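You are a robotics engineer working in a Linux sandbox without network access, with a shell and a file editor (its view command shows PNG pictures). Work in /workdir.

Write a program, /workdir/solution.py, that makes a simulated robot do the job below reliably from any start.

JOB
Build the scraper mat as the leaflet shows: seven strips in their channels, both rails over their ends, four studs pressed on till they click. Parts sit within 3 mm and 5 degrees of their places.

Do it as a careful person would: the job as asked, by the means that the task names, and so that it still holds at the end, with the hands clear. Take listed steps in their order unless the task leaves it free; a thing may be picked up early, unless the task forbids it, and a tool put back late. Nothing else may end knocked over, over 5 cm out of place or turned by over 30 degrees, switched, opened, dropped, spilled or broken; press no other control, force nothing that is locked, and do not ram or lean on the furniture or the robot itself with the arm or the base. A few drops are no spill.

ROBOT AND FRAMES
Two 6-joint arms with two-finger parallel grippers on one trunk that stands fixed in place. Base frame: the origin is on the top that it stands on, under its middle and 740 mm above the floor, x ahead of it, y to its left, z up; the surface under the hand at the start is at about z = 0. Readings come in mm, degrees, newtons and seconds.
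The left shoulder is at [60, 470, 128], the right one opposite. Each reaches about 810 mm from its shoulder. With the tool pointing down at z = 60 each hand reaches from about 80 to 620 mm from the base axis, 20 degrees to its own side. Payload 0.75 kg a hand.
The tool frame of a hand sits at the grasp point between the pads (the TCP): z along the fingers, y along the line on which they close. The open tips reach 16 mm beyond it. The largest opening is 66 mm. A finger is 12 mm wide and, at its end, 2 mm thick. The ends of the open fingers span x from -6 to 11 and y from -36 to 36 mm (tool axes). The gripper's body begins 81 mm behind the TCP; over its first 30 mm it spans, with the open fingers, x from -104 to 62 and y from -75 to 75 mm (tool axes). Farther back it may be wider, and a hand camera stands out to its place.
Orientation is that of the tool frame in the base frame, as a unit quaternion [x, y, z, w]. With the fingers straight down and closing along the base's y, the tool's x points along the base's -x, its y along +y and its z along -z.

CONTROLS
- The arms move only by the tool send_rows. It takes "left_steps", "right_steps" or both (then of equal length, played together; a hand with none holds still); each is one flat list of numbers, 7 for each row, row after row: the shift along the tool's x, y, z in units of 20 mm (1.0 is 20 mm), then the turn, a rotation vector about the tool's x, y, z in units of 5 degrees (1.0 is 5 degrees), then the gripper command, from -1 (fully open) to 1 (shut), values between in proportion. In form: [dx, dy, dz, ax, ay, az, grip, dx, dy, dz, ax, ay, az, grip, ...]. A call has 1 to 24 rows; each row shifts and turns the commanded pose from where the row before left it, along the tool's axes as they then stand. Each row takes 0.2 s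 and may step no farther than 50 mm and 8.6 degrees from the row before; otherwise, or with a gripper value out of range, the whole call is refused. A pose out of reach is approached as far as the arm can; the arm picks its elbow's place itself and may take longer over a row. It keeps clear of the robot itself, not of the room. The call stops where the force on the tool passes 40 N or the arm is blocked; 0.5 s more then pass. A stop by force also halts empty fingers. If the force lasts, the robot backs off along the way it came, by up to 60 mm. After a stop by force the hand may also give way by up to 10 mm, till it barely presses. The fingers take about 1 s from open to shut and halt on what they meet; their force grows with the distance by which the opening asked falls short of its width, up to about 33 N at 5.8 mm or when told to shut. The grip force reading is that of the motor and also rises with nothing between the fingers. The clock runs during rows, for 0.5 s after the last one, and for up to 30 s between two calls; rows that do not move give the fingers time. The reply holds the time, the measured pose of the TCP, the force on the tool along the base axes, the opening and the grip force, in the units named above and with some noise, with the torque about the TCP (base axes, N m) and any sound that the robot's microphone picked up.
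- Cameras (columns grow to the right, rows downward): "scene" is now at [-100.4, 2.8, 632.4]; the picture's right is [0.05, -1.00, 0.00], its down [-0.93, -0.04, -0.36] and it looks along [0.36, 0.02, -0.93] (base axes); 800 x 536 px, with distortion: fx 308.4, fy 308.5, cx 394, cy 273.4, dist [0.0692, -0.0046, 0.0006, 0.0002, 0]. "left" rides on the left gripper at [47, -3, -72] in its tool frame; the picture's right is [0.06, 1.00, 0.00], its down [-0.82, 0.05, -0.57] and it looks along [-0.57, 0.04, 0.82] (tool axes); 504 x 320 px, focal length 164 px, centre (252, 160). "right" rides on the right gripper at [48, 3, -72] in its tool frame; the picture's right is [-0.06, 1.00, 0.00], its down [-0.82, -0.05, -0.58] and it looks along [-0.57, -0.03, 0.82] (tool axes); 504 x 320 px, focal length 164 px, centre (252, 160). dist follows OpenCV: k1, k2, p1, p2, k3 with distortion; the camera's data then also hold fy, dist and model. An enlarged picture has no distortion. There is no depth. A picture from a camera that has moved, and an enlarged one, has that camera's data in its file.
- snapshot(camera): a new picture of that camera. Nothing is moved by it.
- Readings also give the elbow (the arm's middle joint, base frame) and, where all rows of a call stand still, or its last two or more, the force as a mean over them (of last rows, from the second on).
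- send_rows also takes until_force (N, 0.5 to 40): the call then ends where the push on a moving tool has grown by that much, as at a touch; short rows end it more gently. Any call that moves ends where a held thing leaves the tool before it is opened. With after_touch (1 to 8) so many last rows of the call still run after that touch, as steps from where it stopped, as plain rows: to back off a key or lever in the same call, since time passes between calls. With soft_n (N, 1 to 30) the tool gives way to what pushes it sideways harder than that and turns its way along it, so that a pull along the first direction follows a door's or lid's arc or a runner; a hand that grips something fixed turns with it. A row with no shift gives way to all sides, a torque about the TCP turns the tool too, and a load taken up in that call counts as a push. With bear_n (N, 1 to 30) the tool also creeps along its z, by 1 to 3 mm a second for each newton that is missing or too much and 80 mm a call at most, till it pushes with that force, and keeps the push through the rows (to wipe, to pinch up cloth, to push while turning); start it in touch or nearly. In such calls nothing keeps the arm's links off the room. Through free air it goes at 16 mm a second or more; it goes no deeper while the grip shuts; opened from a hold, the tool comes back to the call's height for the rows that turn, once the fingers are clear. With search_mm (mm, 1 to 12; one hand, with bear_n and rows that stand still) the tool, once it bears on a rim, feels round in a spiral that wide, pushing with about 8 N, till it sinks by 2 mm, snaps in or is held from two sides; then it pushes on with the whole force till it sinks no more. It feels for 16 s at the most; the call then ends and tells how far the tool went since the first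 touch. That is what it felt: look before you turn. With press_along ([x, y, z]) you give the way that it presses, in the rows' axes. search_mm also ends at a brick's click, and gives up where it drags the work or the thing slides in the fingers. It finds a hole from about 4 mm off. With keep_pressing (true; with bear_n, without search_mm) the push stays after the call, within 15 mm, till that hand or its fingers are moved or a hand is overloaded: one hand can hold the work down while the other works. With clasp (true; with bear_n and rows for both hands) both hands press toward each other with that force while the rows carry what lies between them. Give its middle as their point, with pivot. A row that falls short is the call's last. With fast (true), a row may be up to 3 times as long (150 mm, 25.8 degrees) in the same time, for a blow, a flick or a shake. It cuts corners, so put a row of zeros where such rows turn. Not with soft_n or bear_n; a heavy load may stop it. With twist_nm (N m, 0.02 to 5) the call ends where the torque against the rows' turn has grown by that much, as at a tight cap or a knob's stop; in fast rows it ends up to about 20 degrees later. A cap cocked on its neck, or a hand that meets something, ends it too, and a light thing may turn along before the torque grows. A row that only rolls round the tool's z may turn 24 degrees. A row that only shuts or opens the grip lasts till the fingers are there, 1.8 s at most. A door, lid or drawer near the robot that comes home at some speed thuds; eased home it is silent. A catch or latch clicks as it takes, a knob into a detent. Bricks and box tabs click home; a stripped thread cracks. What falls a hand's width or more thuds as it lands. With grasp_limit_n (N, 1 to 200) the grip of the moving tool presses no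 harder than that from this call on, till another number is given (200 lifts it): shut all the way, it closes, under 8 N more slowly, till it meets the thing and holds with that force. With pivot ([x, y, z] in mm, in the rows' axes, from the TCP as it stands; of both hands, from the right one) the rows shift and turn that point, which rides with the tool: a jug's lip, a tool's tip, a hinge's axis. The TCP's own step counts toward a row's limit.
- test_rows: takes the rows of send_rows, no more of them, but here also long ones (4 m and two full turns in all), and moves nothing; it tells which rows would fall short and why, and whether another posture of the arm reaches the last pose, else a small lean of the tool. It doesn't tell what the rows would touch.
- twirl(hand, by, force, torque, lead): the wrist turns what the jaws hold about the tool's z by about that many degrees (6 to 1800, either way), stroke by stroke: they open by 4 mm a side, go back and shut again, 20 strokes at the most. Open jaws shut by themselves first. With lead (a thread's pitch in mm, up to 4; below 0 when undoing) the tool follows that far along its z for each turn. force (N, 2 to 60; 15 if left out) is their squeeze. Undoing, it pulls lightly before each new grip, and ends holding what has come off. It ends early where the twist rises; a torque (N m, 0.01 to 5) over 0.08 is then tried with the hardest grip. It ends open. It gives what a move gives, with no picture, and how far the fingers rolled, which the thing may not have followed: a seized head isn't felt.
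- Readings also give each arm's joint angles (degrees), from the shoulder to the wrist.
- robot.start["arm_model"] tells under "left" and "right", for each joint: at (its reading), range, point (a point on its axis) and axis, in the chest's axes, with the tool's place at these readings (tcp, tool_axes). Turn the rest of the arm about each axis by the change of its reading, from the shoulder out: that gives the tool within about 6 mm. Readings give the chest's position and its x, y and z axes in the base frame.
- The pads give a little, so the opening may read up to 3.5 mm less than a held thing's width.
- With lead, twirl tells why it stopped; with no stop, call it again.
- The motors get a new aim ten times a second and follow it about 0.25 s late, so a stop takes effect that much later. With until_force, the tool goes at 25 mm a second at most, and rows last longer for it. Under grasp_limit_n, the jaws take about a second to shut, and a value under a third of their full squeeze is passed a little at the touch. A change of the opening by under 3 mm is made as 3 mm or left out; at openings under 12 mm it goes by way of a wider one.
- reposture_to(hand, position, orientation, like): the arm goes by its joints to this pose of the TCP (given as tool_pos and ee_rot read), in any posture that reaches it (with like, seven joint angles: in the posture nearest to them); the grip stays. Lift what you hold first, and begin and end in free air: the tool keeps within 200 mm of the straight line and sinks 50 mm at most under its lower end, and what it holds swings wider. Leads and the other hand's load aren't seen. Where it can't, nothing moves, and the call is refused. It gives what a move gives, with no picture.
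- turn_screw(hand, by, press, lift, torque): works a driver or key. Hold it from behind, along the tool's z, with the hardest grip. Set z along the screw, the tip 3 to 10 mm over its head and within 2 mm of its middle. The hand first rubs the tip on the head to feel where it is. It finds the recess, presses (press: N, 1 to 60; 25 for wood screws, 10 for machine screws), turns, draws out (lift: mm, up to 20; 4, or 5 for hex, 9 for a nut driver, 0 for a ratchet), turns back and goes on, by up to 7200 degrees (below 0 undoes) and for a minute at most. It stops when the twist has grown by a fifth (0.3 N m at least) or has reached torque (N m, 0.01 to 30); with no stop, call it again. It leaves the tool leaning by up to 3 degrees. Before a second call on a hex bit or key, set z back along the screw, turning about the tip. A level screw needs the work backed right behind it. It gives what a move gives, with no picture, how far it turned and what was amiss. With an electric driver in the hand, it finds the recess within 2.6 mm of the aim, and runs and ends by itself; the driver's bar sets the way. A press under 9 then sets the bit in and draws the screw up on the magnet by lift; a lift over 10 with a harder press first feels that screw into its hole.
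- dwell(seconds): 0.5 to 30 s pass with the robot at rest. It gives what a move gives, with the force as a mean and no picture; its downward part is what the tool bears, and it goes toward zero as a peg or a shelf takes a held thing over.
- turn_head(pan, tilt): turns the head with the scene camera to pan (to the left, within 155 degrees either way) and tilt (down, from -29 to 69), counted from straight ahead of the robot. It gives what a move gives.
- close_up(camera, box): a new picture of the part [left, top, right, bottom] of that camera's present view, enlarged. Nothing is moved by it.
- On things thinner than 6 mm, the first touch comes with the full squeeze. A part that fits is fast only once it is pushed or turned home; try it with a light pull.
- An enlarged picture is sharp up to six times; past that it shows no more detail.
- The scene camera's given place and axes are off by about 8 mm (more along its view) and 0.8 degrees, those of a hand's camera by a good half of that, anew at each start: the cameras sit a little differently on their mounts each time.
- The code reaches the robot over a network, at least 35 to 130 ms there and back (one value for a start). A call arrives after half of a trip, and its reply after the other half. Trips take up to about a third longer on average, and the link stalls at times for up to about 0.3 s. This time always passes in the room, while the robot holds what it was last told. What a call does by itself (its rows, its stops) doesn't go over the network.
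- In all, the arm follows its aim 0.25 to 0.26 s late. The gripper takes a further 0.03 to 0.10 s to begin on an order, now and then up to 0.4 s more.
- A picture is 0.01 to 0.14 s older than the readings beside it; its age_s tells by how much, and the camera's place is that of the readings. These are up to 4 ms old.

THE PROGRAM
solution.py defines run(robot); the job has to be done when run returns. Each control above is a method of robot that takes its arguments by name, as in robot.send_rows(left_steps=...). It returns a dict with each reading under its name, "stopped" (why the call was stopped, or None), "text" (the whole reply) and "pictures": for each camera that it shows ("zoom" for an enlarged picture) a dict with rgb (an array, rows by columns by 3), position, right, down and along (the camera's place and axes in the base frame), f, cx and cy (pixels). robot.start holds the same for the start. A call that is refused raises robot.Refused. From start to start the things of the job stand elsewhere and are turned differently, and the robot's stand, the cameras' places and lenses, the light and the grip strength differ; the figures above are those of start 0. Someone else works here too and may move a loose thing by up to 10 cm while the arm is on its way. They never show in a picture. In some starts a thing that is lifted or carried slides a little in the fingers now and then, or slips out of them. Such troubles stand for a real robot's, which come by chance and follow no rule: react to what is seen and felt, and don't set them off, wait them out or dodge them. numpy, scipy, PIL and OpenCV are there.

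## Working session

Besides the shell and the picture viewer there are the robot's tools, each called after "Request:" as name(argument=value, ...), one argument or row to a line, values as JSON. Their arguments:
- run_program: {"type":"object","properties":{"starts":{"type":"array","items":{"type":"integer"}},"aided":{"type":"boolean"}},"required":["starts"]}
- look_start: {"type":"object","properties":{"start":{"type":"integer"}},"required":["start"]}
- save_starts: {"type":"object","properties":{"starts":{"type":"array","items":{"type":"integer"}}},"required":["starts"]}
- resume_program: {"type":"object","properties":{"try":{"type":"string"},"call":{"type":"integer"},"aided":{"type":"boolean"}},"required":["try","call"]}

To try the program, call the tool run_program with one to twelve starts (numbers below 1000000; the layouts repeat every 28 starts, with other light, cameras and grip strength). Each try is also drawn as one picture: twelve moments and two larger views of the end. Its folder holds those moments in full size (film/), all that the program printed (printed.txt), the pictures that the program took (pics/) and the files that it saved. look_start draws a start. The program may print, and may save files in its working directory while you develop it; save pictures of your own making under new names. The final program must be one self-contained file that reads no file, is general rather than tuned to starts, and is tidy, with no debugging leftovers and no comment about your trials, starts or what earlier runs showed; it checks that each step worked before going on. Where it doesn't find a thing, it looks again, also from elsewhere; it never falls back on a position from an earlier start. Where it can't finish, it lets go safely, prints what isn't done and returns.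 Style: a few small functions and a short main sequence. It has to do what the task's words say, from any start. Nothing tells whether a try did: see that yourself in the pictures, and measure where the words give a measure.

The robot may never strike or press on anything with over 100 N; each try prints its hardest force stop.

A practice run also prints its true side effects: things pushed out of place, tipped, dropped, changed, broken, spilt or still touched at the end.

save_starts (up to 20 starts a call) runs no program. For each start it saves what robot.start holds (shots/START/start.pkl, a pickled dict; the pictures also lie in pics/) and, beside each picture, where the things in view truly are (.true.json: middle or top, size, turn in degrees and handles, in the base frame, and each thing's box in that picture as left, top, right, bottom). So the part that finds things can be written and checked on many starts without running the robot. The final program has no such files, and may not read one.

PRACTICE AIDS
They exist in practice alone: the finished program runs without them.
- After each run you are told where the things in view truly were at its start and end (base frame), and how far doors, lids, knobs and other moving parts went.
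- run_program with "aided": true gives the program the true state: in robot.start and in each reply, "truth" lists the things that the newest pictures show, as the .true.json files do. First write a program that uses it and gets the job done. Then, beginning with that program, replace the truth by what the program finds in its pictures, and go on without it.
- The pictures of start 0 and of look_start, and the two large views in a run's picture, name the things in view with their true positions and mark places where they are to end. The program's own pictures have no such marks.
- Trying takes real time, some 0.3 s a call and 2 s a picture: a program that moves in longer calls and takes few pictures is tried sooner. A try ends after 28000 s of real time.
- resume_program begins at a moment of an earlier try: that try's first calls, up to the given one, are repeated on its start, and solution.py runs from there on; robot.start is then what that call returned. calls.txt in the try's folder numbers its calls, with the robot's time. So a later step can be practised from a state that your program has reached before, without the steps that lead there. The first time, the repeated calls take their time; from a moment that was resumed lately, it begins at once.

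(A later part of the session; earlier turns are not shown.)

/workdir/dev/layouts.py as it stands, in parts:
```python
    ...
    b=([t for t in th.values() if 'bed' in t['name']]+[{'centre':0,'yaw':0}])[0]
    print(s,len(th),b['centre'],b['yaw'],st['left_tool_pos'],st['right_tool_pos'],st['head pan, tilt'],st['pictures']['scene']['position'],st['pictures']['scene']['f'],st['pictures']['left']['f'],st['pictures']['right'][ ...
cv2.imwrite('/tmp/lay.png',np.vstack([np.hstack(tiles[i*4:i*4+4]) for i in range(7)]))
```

View /tmp/lay.png

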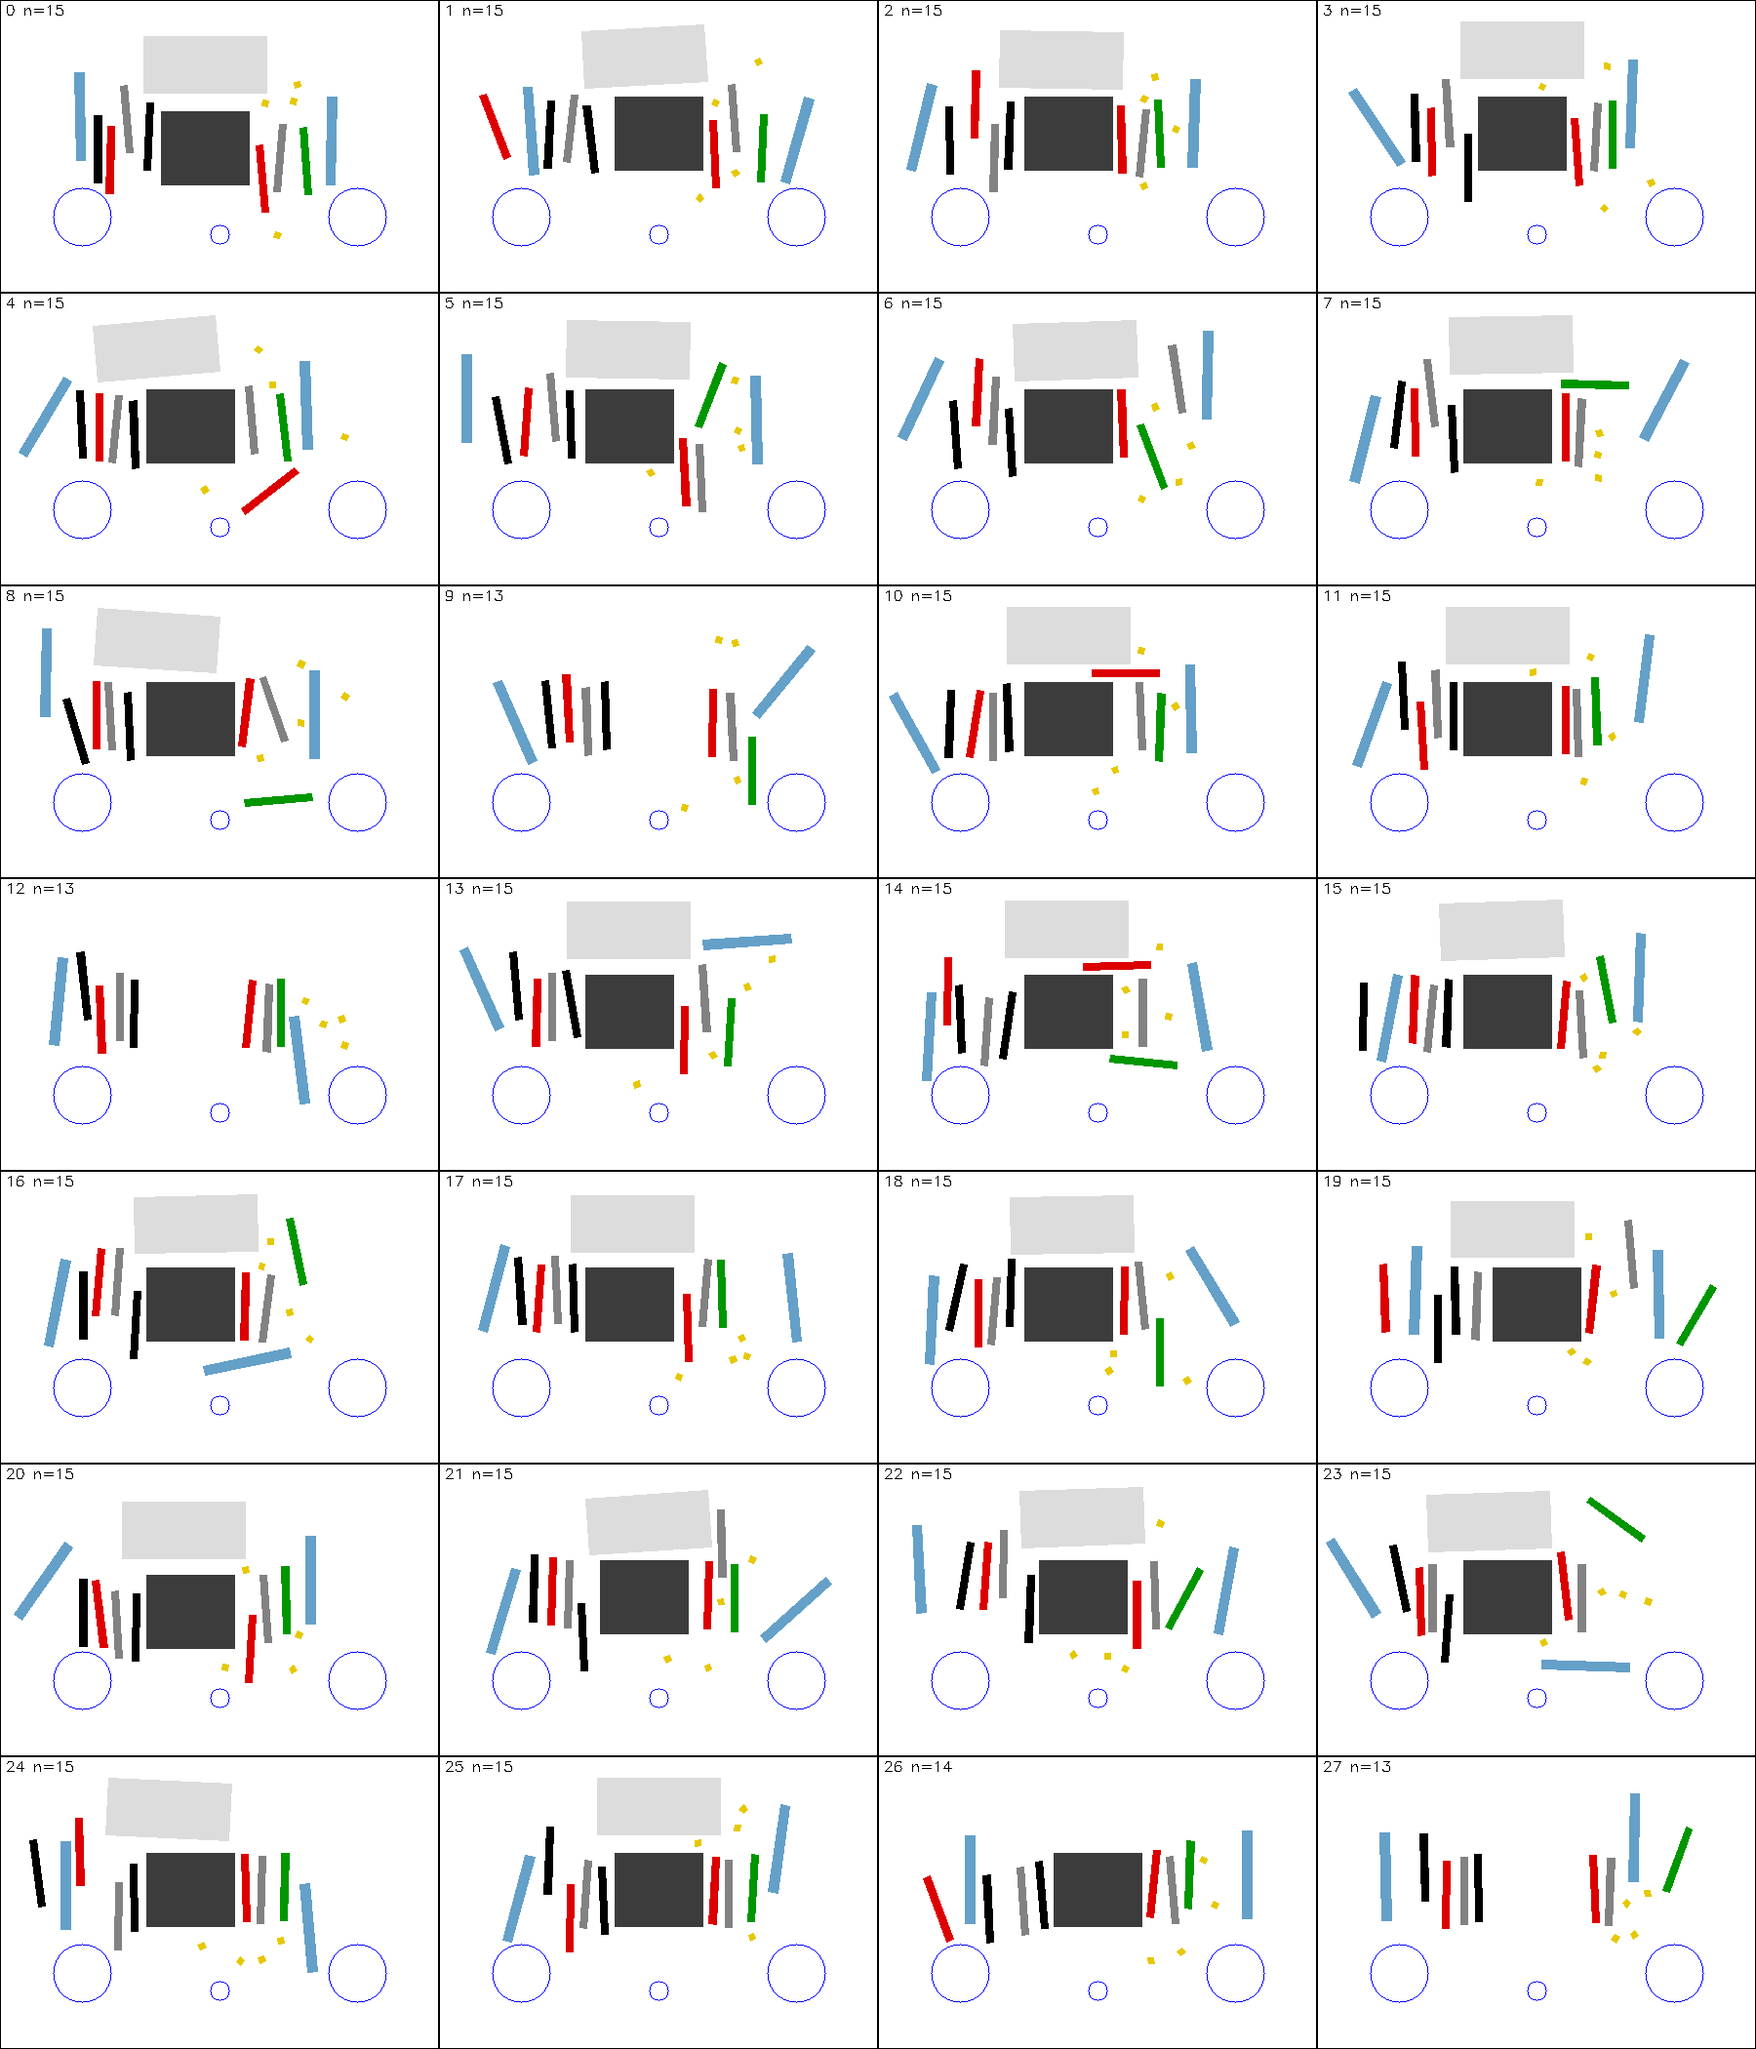

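```bash
cd /workdir; cat > solution.py <<'E'
import numpy as np
def run(robot):
    print(robot.start['text'])
    r=robot.reposture_to(hand='left', position=[350,470,250], orientation=[0,1,0,0])
    print(r['text'])
    r=robot.reposture_to(hand='right', position=[350,-470,250], orientation=[0,1,0,0])
    print(r['text'])
    r=robot.turn_head(pan=5, tilt=45)
    print(r['text'], r.get('pictures',{}).keys())
    r=robot.snapshot(camera='scene')
    p=r['pictures']['scene']
    def proj(P):
        d=np.array(P)-p['position']; z=d@p['along']
        return p['cx']+p['f']*(d@p['right'])/z, p['cy']+p['f']*(d@p['down'])/z
    def zoom(P,w):
        u,v=proj(P)
        r=robot.close_up(camera='scene', box=[int(u-w),int(v-w*0.67),int(u+w),int(v+w*0.67)])
        print(r['text']); print({k:(v if k!='rgb' else v.shape) for k,v in r['pictures']['zoom'].items()})
    zoom([579,50,133],125)
    zoom([579,150,200],60)
    zoom([579,-50,200],60)
    zoom([540,150,70],60)
    zoom([540,-50,70],60)
    zoom([295,50,14],90)
    zoom([250,-200,14],70)
    zoom([330,330,14],70)
    zoom([470,-220,14],40)
E
```

```text
(no output)
```

Request:
run_program(
  starts=[0],
  aided=true,
)

```text
start 0: the program ran to its end; ended at 7 s after 13 calls; force stops 0; side effects: none; picture: runs/003_start0/film.png
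truly, at the start (base frame, mm): grey felt strip middle [260.0, -206.0, 11.0], turned -95.0 degrees; black brush strip middle [333.0, 242.0, 11.0], turned -92.0 degrees; red felt strip middle [254.0, 373.0, 11.0], turned -91.0 degrees; green felt strip middle [249.0, -296.0, 11.0], turned -86.0 degrees; red felt strip middle [189.0, -147.0, 11.0], turned 95.0 degrees; black brush strip middle [290.0, 415.0, 11.0], turned -90.0 degrees; grey felt strip middle [393.0, 316.0, 11.0], turned 95.0 degrees; locking rail middle [402.0, 476.0, 4.0], turned 1.0 degrees; locking rail middle [318.0, -382.0, 4.0], turned 179.0 degrees; yellow press stud middle [447.0, -157.0, 6.0], turned -105.0 degrees; yellow press stud middle [511.0, -267.0, 6.0], turned -166.0 degrees; yellow press stud middle [-4.0, -198.0, 6.0], turned 75.0 degrees; yellow press stud middle [453.0, -252.0, 6.0], turned -100.0 degrees; rubber mat bed middle [295.0, 50.0, 14.0], turned -90.0 degrees; leaflet middle [579.0, 50.0, 133.0], turned -90.0 degrees
truly, at the end (base frame, mm): grey felt strip middle [260.0, -206.0, 11.0], turned -95.0 degrees; black brush strip middle [333.0, 242.0, 11.0], turned -92.0 degrees; red felt strip middle [254.0, 373.0, 11.0], turned -91.0 degrees; green felt strip middle [249.0, -296.0, 11.0], turned -86.0 degrees; red felt strip middle [189.0, -147.0, 11.0], turned 95.0 degrees; black brush strip middle [290.0, 415.0, 11.0], turned -90.0 degrees; grey felt strip middle [393.0, 316.0, 11.0], turned 95.0 degrees; locking rail middle [402.0, 476.0, 4.0], turned 1.0 degrees; locking rail middle [318.0, -382.0, 4.0], turned 179.0 degrees; yellow press stud middle [447.0, -157.0, 6.0], turned -105.0 degrees; yellow press stud middle [511.0, -267.0, 6.0], turned -166.0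 degrees; yellow press stud middle [-4.0, -198.0, 6.0], turned 75.0 degrees; yellow press stud middle [453.0, -252.0, 6.0], turned -100.0 degrees
0.0627, -0.7073]), 'f': 994.0, 'cx': 384.4, 'cy': 371.6, 'age_s': 0.04, 'rgb': (538, 800, 3)}
6.70 times; it has an f, cx and cy of its own
{'position': array([-71.6,   7.9, 663.6]), 'right': array([ 0.0888, -0.9961,  0.    ]), 'down': array([-0.7046, -0.0628, -0.7069]), 'along': array([ 0.7041,  0.0627, -0.7073]), 'f': 2065.6, 'cx': 619.2, 'cy': 630.7, 'age_s': 0.023, 'rgb': (538, 800, 3)}
6.72 times; it has an f, cx and cy of its own
{'position': array([-71.6,   7.9, 663.6]), 'right': array([ 0.0888, -0.9961,  0.    ]), 'down': array([-0.7046, -0.0628, -0.7069]), 'along': array([ 0.7041,  0.0627, -0.7073]), 'f': 2071.0, 'cx': 100.7, 'cy': 605.3, 'age_s': 0.026, 'rgb': (538, 800, 3)}
6.65 times; it has an f, cx and cy of its own
{'position': array([-71.6,   7.9, 663.6]), 'right': array([ 0.0888, -0.9961,  0.    ]), 'down': array([-0.7046, -0.0628, -0.7069]), 'along': array([ 0.7041,  0.0627, -0.7073]), 'f': 2052.1, 'cx': 611.0, 'cy': 321.2, 'age_s': 0.022, 'rgb': (538, 800, 3)}
6.71 times; it has an f, cx and cy of its own
{'position': array([-71.6,   7.9, 663.6]), 'right': array([ 0.0888, -0.9961,  0.    ]), 'down': array([-0.7046, -0.0628, -0.7069]), 'along': array([ 0.7041,  0.0627, -0.7073]), 'f': 2068.3, 'cx': 133.9, 'cy': 291.4, 'age_s': 0.029, 'rgb': (538, 800, 3)}
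4.47 times; it has an f, cx and cy of its own
{'position': array([-71.6,   7.9, 663.6]), 'right': array([ 0.0888, -0.9961,  0.    ]), 'down': array([-0.7046, -0.0628, -0.7069]), 'along': array([ 0.7041,  0.0627, -0.7073]), 'f': 1378.9, 'cx': 422.0, 'cy': -101.9, 'age_s': 0.022, 'rgb': (538, 800, 3)}
5.86 times; it has an f, cx and cy of its own
{'position': array([-71.6,   7.9, 663.6]), 'right': array([ 0.0888, -0.9961,  0.    ]), 'down': array([-0.7046, -0.0628, -0.7069]), 'along': array([ 0.7041,  0.0627, -0.7073]), 'f': 1808.4, 'cx': -212.9, 'cy': -374.9, 'age_s': 0.052, 'rgb': (538, 800, 3)}
5.77 times; it has an f, cx and cy of its own
{'position': array([-71.6,   7.9, 663.6]), 'right': array([ 0.0888, -0.9961,  0.    ]), 'down': array([-0.7046, -0.0628, -0.7069]), 'along': array([ 0.7041,  0.0627, -0.7073]), 'f': 1778.2, 'cx': 1055.2, 'cy': -87.5, 'age_s': 0.025, 'rgb': (538, 800, 3)}
10.01 times; it has an f, cx and cy of its own
{'position': array([-71.6,   7.9, 663.6]), 'right': array([ 0.0888, -0.9961,  0.    ]), 'down': array([-0.7046, -0.0628, -0.7069]), 'along': array([ 0.7041,  0.0627, -0.7073]), 'f': 3085.6, 'cx': -608.8, 'cy': -64.7, 'age_s': 0.041, 'rgb': (538, 800, 3)}
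```

Request:
look_start(
  start=9,
)

```text
clock: 0.0
left_tool_pos: [396.4, 470.4, 258.2]
left_ee_rot: [0.002, 1.0, 0.002, -0.005]
left_force: [-0.1, 0.2, -0.4]
left_torque: [-0.03, 0.0, 0.01]
left_finger_gap: 66.0
left_gripper_force: 0.0
left_joint angles: [0.0, -3.8, 0.0, 88.7, -0.2, 95.7, -0.2]
left_elbow: [100.0, 470.1, 430.9]
right_tool_pos: [306.2, -383.4, 263.4]
right_ee_rot: [-0.001, 1.0, 0.0, -0.004]
right_force: [-0.7, 0.0, 0.8]
right_torque: [-0.03, -0.03, -0.02]
right_finger_gap: 66.0
right_gripper_force: 0.0
right_joint angles: [19.3, -17.9, 0.0, 101.9, 0.1, 96.5, 19.2]
right_elbow: [26.9, -482.0, 431.9]
chest position: [0.1, 0.0, 127.9]
chest axes: [[1.0, 0.0, 0.0], [0.0, 1.0, 0.0], [0.0, 0.0, 1.0]]
head pan, tilt: [3.5, 63.9]
pictures: runs/004_start9/pics/000_scene.png, runs/004_start9/pics/000_right.png, runs/004_start9/pics/000_left.png
```

```bash
cd /workdir; ls -R runs/003_start0; cat runs/003_start0/calls.txt; head -c 5000 runs/003_start0/printed.txt
```

```text
runs/003_start0:
calls.txt
film
film.png
pics
printed.txt
solution.py

runs/003_start0/film:
00_0s.png
01_0s.png
02_5s.png
03_5s.png
04_5s.png
05_5s.png
06_5s.png
07_5s.png
08_5s.png
09_5s.png
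10_7s.png
11_7s.png

runs/003_start0/pics:
000_left.json
000_left.png
000_right.json
000_right.png
000_scene.json
000_scene.png
005_scene.json
005_scene.png
006_zoom.json
006_zoom.png
007_zoom.json
007_zoom.png
008_zoom.json
008_zoom.png
009_zoom.json
009_zoom.png
010_zoom.json
010_zoom.png
011_zoom.json
011_zoom.png
012_zoom.json
012_zoom.png
013_zoom.json
013_zoom.png
014_zoom.json
014_zoom.png
1 1.9 s reposture_to
2 3.7 s reposture_to
3 5.1 s turn_head
4 5.2 s snapshot
5 5.4 s close_up
6 5.5 s close_up
7 5.7 s close_up
8 5.8 s close_up
9 6.0 s close_up
10 6.1 s close_up
11 6.2 s close_up
12 6.4 s close_up
13 6.5 s close_up
clock: 0.0
left_tool_pos: [347.6, 68.1, 208.5]
left_ee_rot: [0.001, 1.0, 0.005, -0.003]
left_force: [-0.4, -0.4, 0.2]
left_torque: [0.01, 0.0, 0.02]
left_finger_gap: 66.0
left_gripper_force: 0.1
left_joint angles: [54.4, 29.9, 0.0, 50.5, 0.0, 100.4, 54.3]
left_elbow: [176.9, 306.2, 358.0]
right_tool_pos: [290.9, -202.5, 271.6]
right_ee_rot: [-0.001, 1.0, -0.004, -0.004]
right_force: [-0.2, 0.4, 0.5]
right_torque: [-0.02, 0.04, 0.02]
right_finger_gap: 66.0
right_gripper_force: 0.1
right_joint angles: [49.2, -0.2, 0.0, 82.0, 0.0, 98.9, 49.1]
right_elbow: [98.0, -425.9, 428.2]
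chest position: [-0.0, -0.2, 127.9]
chest axes: [[1.0, 0.0004, 0.0], [-0.0004, 1.0, 0.0], [0.0, 0.0, 1.0]]
head pan, tilt: [2.7, 68.8]
clock: 1.9
left_tool_pos: [352.7, 469.0, 242.4]
left_ee_rot: [-0.001, 1.0, 0.001, -0.013]
left_force: [10.4, -0.6, 5.4]
left_torque: [-0.05, 0.33, 0.02]
left_finger_gap: 66.0
left_gripper_force: 0.1
left_joint angles: [0.3, -11.6, 0.0, 100.1, -0.1, 93.1, 0.3]
left_elbow: [57.9, 470.0, 434.1]
right_tool_pos: [290.5, -202.9, 271.9]
right_ee_rot: [-0.001, 1.0, -0.005, -0.004]
right_force: [-4.9, -5.2, -6.7]
right_torque: [0.23, -0.18, 0.04]
right_finger_gap: 66.0
right_gripper_force: 0.1
right_joint angles: [49.2, -0.2, 0.0, 81.9, 0.0, 99.1, 49.1]
right_elbow: [98.0, -425.9, 428.2]
chest position: [-0.0, -0.2, 127.9]
chest axes: [[1.0, 0.0001, 0.0], [-0.0001, 1.0, 0.0], [0.0, 0.0, 1.0]]
head pan, tilt: [2.7, 68.8]
clock: 3.7
left_tool_pos: [352.3, 469.3, 242.3]
left_ee_rot: [-0.001, 1.0, 0.001, -0.013]
left_force: [6.8, -1.0, 0.0]
left_torque: [-0.03, -0.08, 0.04]
left_finger_gap: 66.0
left_gripper_force: 0.1
left_joint angles: [0.2, -11.7, 0.0, 100.2, -0.1, 93.1, 0.2]
left_elbow: [57.9, 470.0, 434.1]
right_tool_pos: [353.4, -469.0, 242.2]
right_ee_rot: [-0.001, 1.0, -0.002, -0.014]
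right_force: [12.9, 1.5, 6.6]
right_torque: [-0.09, 0.3, -0.07]
right_finger_gap: 66.0
right_gripper_force: 0.0
right_joint angles: [0.3, -11.4, 0.0, 99.9, -0.2, 93.1, 0.1]
right_elbow: [58.9, -470.0, 434.0]
chest position: [-0.0, -0.2, 127.9]
chest axes: [[1.0, 0.0, 0.0], [0.0, 1.0, 0.0], [0.0, 0.0, 1.0]]
head pan, tilt: [2.7, 68.8]
clock: 5.1
left_tool_pos: [352.2, 469.4, 242.4]
left_ee_rot: [-0.001, 1.0, 0.001, -0.013]
left_force: [5.9, -1.3, -0.1]
left_torque: [-0.07, -0.06, 0.06]
left_finger_gap: 66.0
left_gripper_force: 0.1
left_joint angles: [0.2, -11.7, 0.0, 100.2, -0.1, 93.1, 0.2]
left_elbow: [56.9, 469.9, 434.0]
right_tool_pos: [352.9, -470.3, 242.2]
right_ee_rot: [-0.001, 1.0, -0.001, -0.014]
right_force: [11.0, 1.5, 5.2]
right_torque: [-0.1, 0.18, -0.06]
right_finger_gap: 66.0
right_gripper_force: 0.0
right_joint angles: [0.1, -11.5, 0.0, 100.0, -0.1, 93.1, -0.1]
right_elbow: [58.9, -470.0, 434.0]
chest position: [-0.0, -0.2, 127.9]
chest axes: [[1.0, 0.0, 0.0], [0.0, 1.0, 0.0], [0.0, 0.0, 1.0]]
head pan, tilt: [5.1, 45.0] dict_keys([])
3.22 times; it has an f, cx and cy of its own
{'position': array([-71.6,   7.9, 663.6]), 'right': array([ 0.0888, -0.9961,  0.    ]), 'down': array([-0.7046, -0.0628, -0.7069]), 'along': array([ 0.7041,  0.0627, -0.7073]), 'f': 994.0, 'cx': 384.4, 'cy': 371.6, 'age_s': 0.04, 'rgb': (538, 800, 3)}
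6.70 times; it has an f, cx and cy of its own
{'position': array([-71.6,   7.9, 663.6]), 'right': array([ 0.0888, -0.9961,  0.    ]), 'down': array([-0.7046, -0.0628, -0.7069]), 'along': array([ 0.7041,  0.0627, -0.7073]), 'f': 2065.6, 'cx': 619.2, 'cy': 630.7, 'age_s': 0.023, 'rgb': (538, 800, 3)}
6.72 times; it has an f, cx and cy of its own
{'position': array([-71.6,   7.9, 663.6]), 'right': array([ 0.0888, -0.9961,  0.    ]), 'down': array([-0.7046, -0.0628, -0.7069]), 'along': array([ 0.7041,  0.0627, -0.7073]), 'f': 2071.0, 'cx': 100.7, 'cy': 605.3, 'age_s': 0.026, 'rgb': (538, 800, 3)}
6.65 times; it has an f, cx and cy of its own
{'position': array([-71.6,   7.9, 663.6]), 'right': array([ 0.0888, -0.9961,  0.    ]), 'down': array([-0.7046, -0.0628, -0.7069]), 'along': array([ 0.7041,  0.0627, -0.7073]), 'f': 2052.1, 'cx': 611.0, 'cy': 321.2, 'age_s': 0.022, 'rgb': (538, 800, 3)}
6.71 times; it has an f, cx and cy of its own
{'position': array([-71.6,   7.9, 663.6]), 'right': array([ 0.0888, -0.9961,  0.    ]), 'down': array([-0.7046, -0.0628, -0.7069]), 'along': array([ 0.7041,  0.0627, -0.7073]), 'f': 2068.3, 'cx': 133.9, 'cy': 291.4, 'age_s': 0.029, 'rgb': (538, 800, 3)}
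4.47 times; it has an f, cx and cy of its own
{'position': array([-71.6,   7.9, 663.6]), 'right': array([ 0.0888, -0.9961,  0.    ]), 'down': array([-0.7046, -0.0628, -0.7069]), 'along': array([ 0.7041,  0.0627, -0.7073]), 'f': 1378.9, 'cx': 422.0, 'cy': -101.9, 'age_s': 0.022, 'rgb': (538, 800, 3)}
5.86 times; it has an f, cx and cy of its own
{'position': array([-71.6,   7.9, 663.6]), 'right': array([ 0.0888, -0.9961,  0.    ]), 'down': array([-0.7046, -0.0628, -0.7069]), 'along': array([ 0.7041,  0.0627, -0.7073]), 'f': 1808.4, 'cx': -212.9, 'cy': -374.9, 'age_s': 0.052, 'rgb': (538, 800, 3)}
5.77 times; it has an
```

View /workdir/runs/004_start9/pics/000_scene.png

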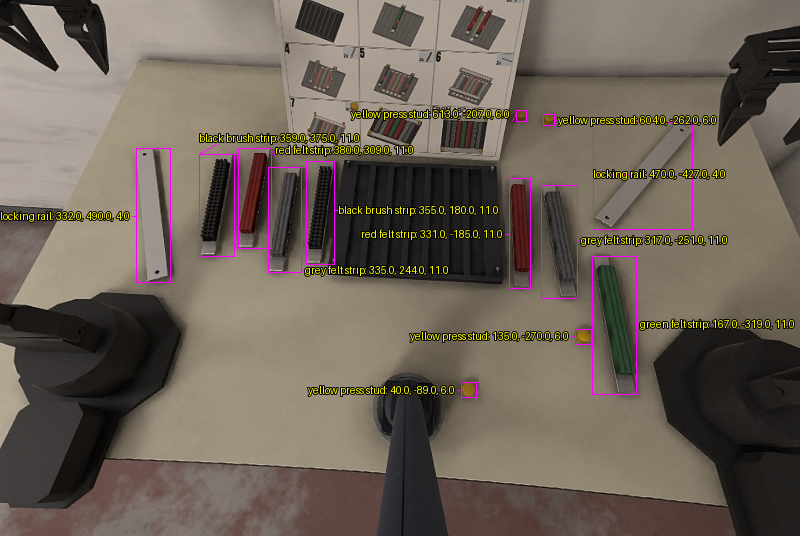

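View /workdir/runs/003_start0/pics/006_zoom.png

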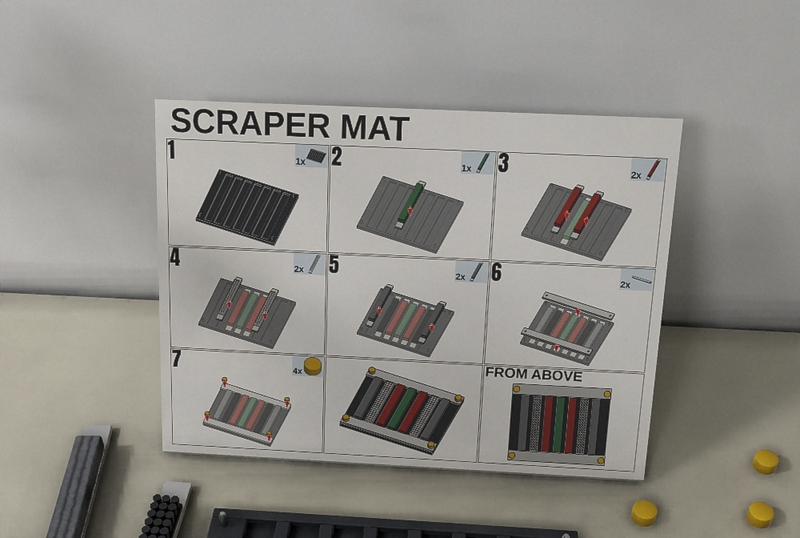

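```bash
cd /workdir; cat > dev/mont.py <<'E'
import sys
from PIL import Image, ImageDraw
def mont(files,cols,out,scale=1.0,label=True):
    ims=[Image.open(f).convert('RGB') for f in files]
    ims=[im.resize((int(im.width*scale),int(im.height*scale)),Image.LANCZOS) if scale!=1 else im for im in ims]
    w=max(i.width for i in ims);h=max(i.height for i in ims)
    W=Image.new('RGB',(w*cols,h*((len(ims)+cols-1)//cols)))
    for i,im in enumerate(ims):
        if label: ImageDraw.Draw(im).text((3,3),files[i].split('/')[-1],fill=(255,0,255))
        W.paste(im,((i%cols)*w,(i//cols)*h))
    W.save(out)
if __name__=='__main__':
    mont(sys.argv[3:],int(sys.argv[1]),'/tmp/m.png',float(sys.argv[2]))
E
python3 dev/mont.py 2 1 runs/003_start0/pics/0{07,08,09,10}_zoom.png; cp /tmp/m.png /tmp/m1.png; python3 dev/mont.py 2 1 runs/003_start0/pics/0{11,12,13,14}_zoom.png
```

```text
(no output)
```

View /tmp/m1.png

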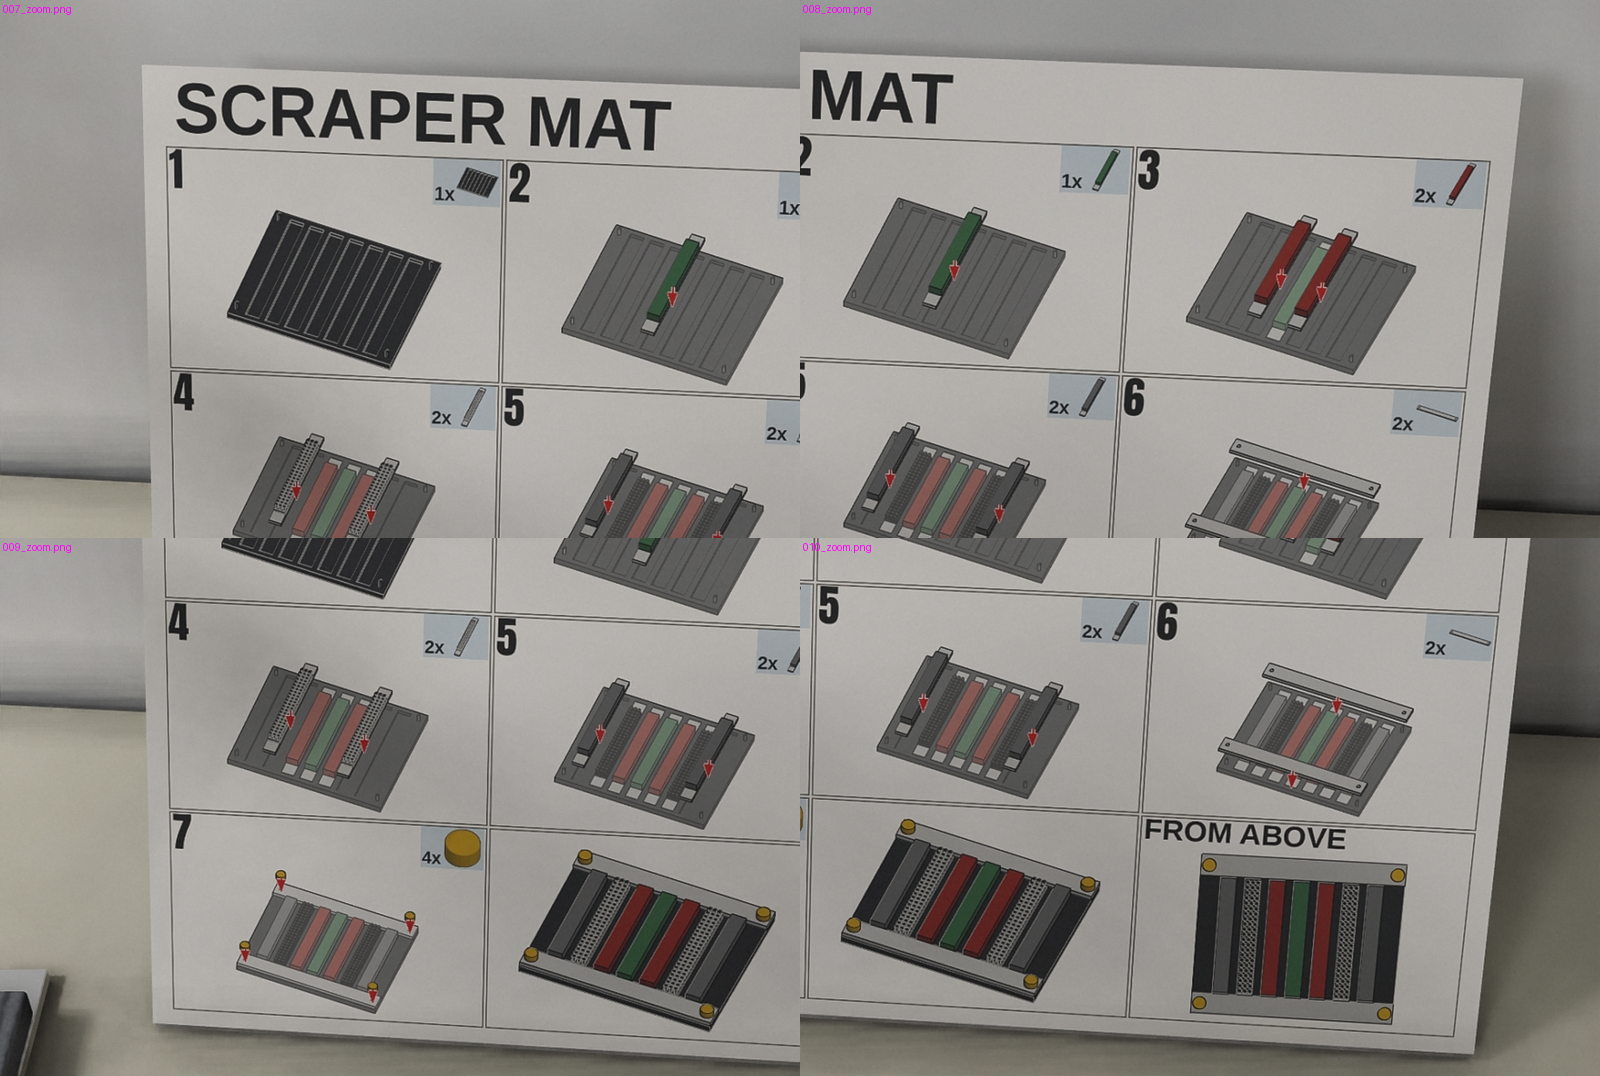

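View /tmp/m.png

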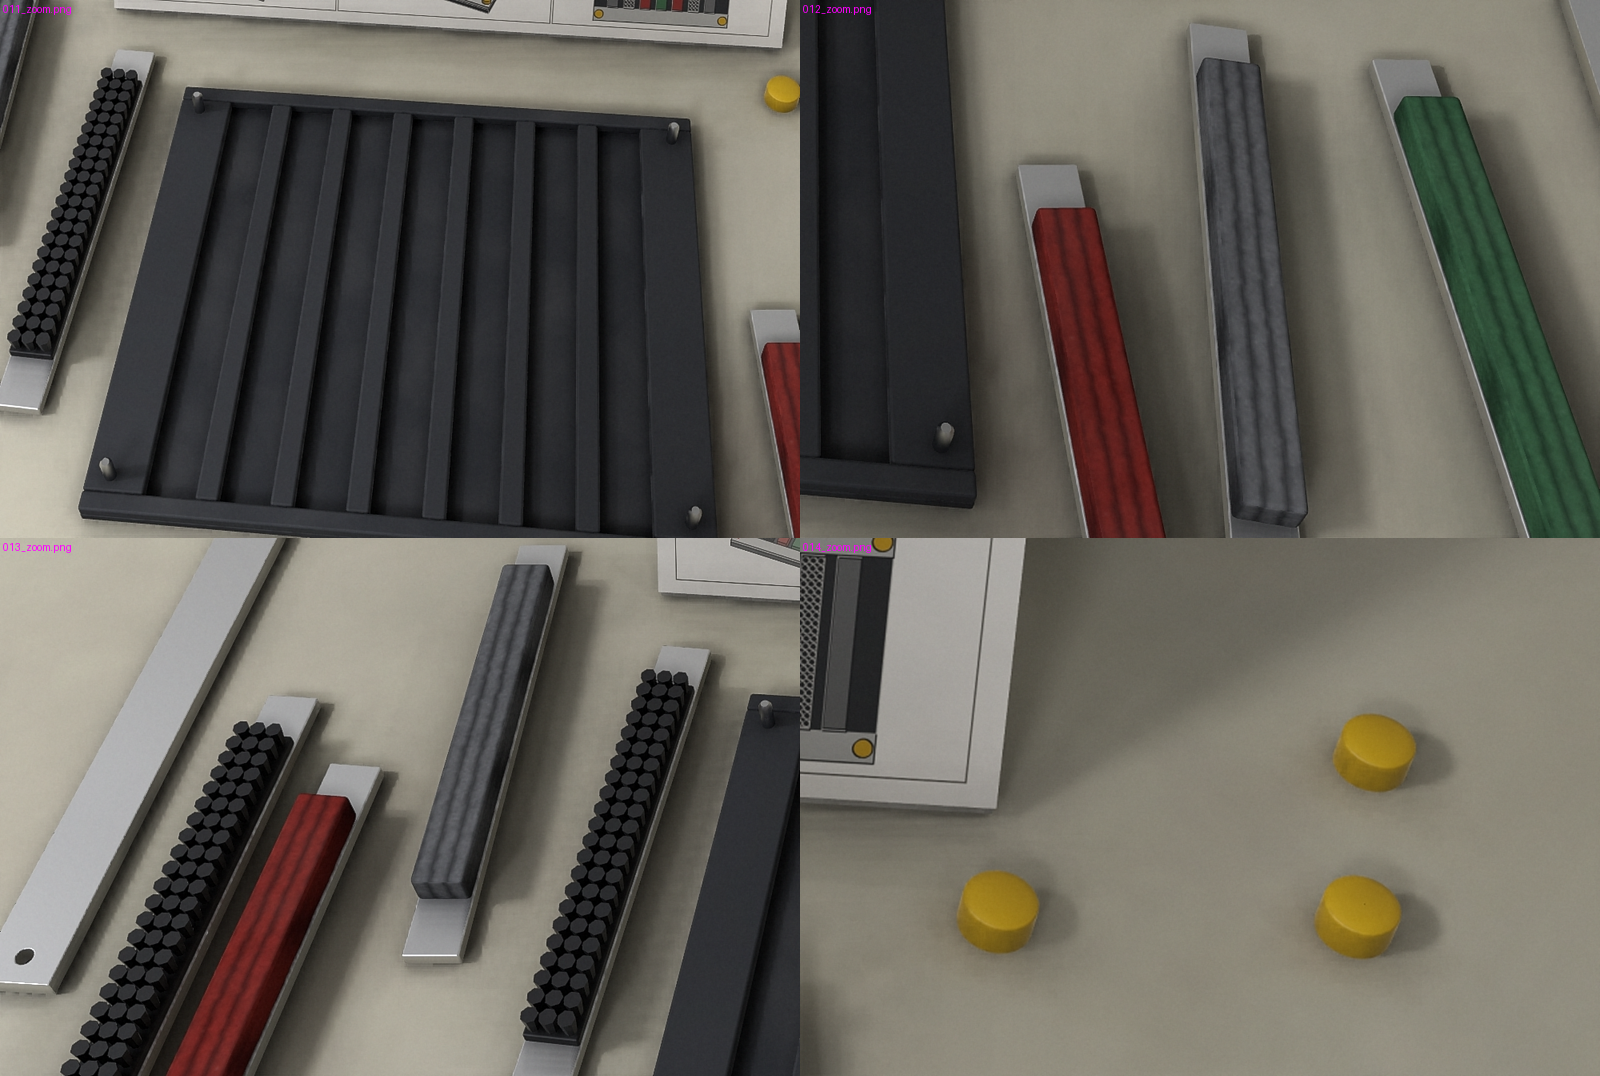

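```bash
cd /workdir
python3 - <<'E'
import json,pickle,numpy as np,cv2
tiles=[]
for s in range(28):
    st=pickle.load(open(f'shots/{s}/start.pkl','rb'))
    L=[t for c in('scene','left','right') for t in json.load(open(f'shots/{s}/pics/000_{c}.true.json'))['things'] if t['name']=='leaflet']
    p=st['pictures']['scene']
    c=np.array(L[0]['centre']) if L else np.array([630,0,133.])
    d=c-p['position'];z=d@p['along'];u=int(p['cx']+p['f']*(d@p['right'])/z);v=int(p['cy']+p['f']*(d@p['down'])/z)
    im=cv2.copyMakeBorder(p['rgb'],200,200,200,200,0)
    tiles.append(im[v+200-70:v+200+110,u+200-125:u+200+125,::-1])
cv2.imwrite('/tmp/m.png',np.vstack([np.hstack(tiles[i*7:i*7+7]) for i in range(4)]))
E
cat > solution.py <<'E'
import numpy as np, pickle, time
from scipy.spatial.transform import Rotation as Rot
def run(robot):
    log=[]
    def show(tag,r,h='right'):
        R=Rot.from_quat(r[h+'_ee_rot'])*Rot.from_quat([0,1,0,0]).inv()
        print(tag, r['clock'], r[h+'_tool_pos'], np.round(R.as_rotvec(degrees=True),2), r[h+'_force'], r[h+'_joint angles'], r['stopped'], list(r.get('pictures',{}).keys()))
    robot.reposture_to(hand='left', position=[350,470,250], orientation=[0,1,0,0])
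    r=robot.reposture_to(hand='right', position=[295,50,110], orientation=[0,1,0,0]); show('rep',r)
    def rows(L,**k):
        return robot.send_rows(right_steps=[float(v) for row in L for v in (list(np.array(row[:3])/20)+list(np.array(row[3:6])/5)+[-1])],**k)
    for i in range(3):
        r=rows([[0]*6]); show('zero',r)
    print(r['text'])
    print(robot.test_rows(right_steps=[0,0,0,0,0,0,-1]))
    for ax in range(3):
        for sg in (1,-1,-1,1):
            for i in range(5):
                d=[0]*6; d[ax]=sg*1.0
                r=rows([d]); show(f'ax{ax} {sg}',r)
    for sg in (1,-1):
        for i in range(5):
            r=rows([[0,0,0,0,0,sg*0.3]]); show(f'yaw {sg}',r)
    r=robot.snapshot(camera='right')
    r=robot.close_up(camera='right',box=[0,0,504,320]); print(r['text'],r['pictures']['zoom']['rgb'].shape)
    r=robot.close_up(camera='right',box=[152,0,352,200]); print(r['text'],r['pictures']['zoom']['rgb'].shape)
    r=robot.close_up(camera='right',box=[212,0,292,200]); print(r['text'],r['pictures']['zoom']['rgb'].shape)
    r=robot.snapshot(camera='scene')
E
```

```text
(no output)
```

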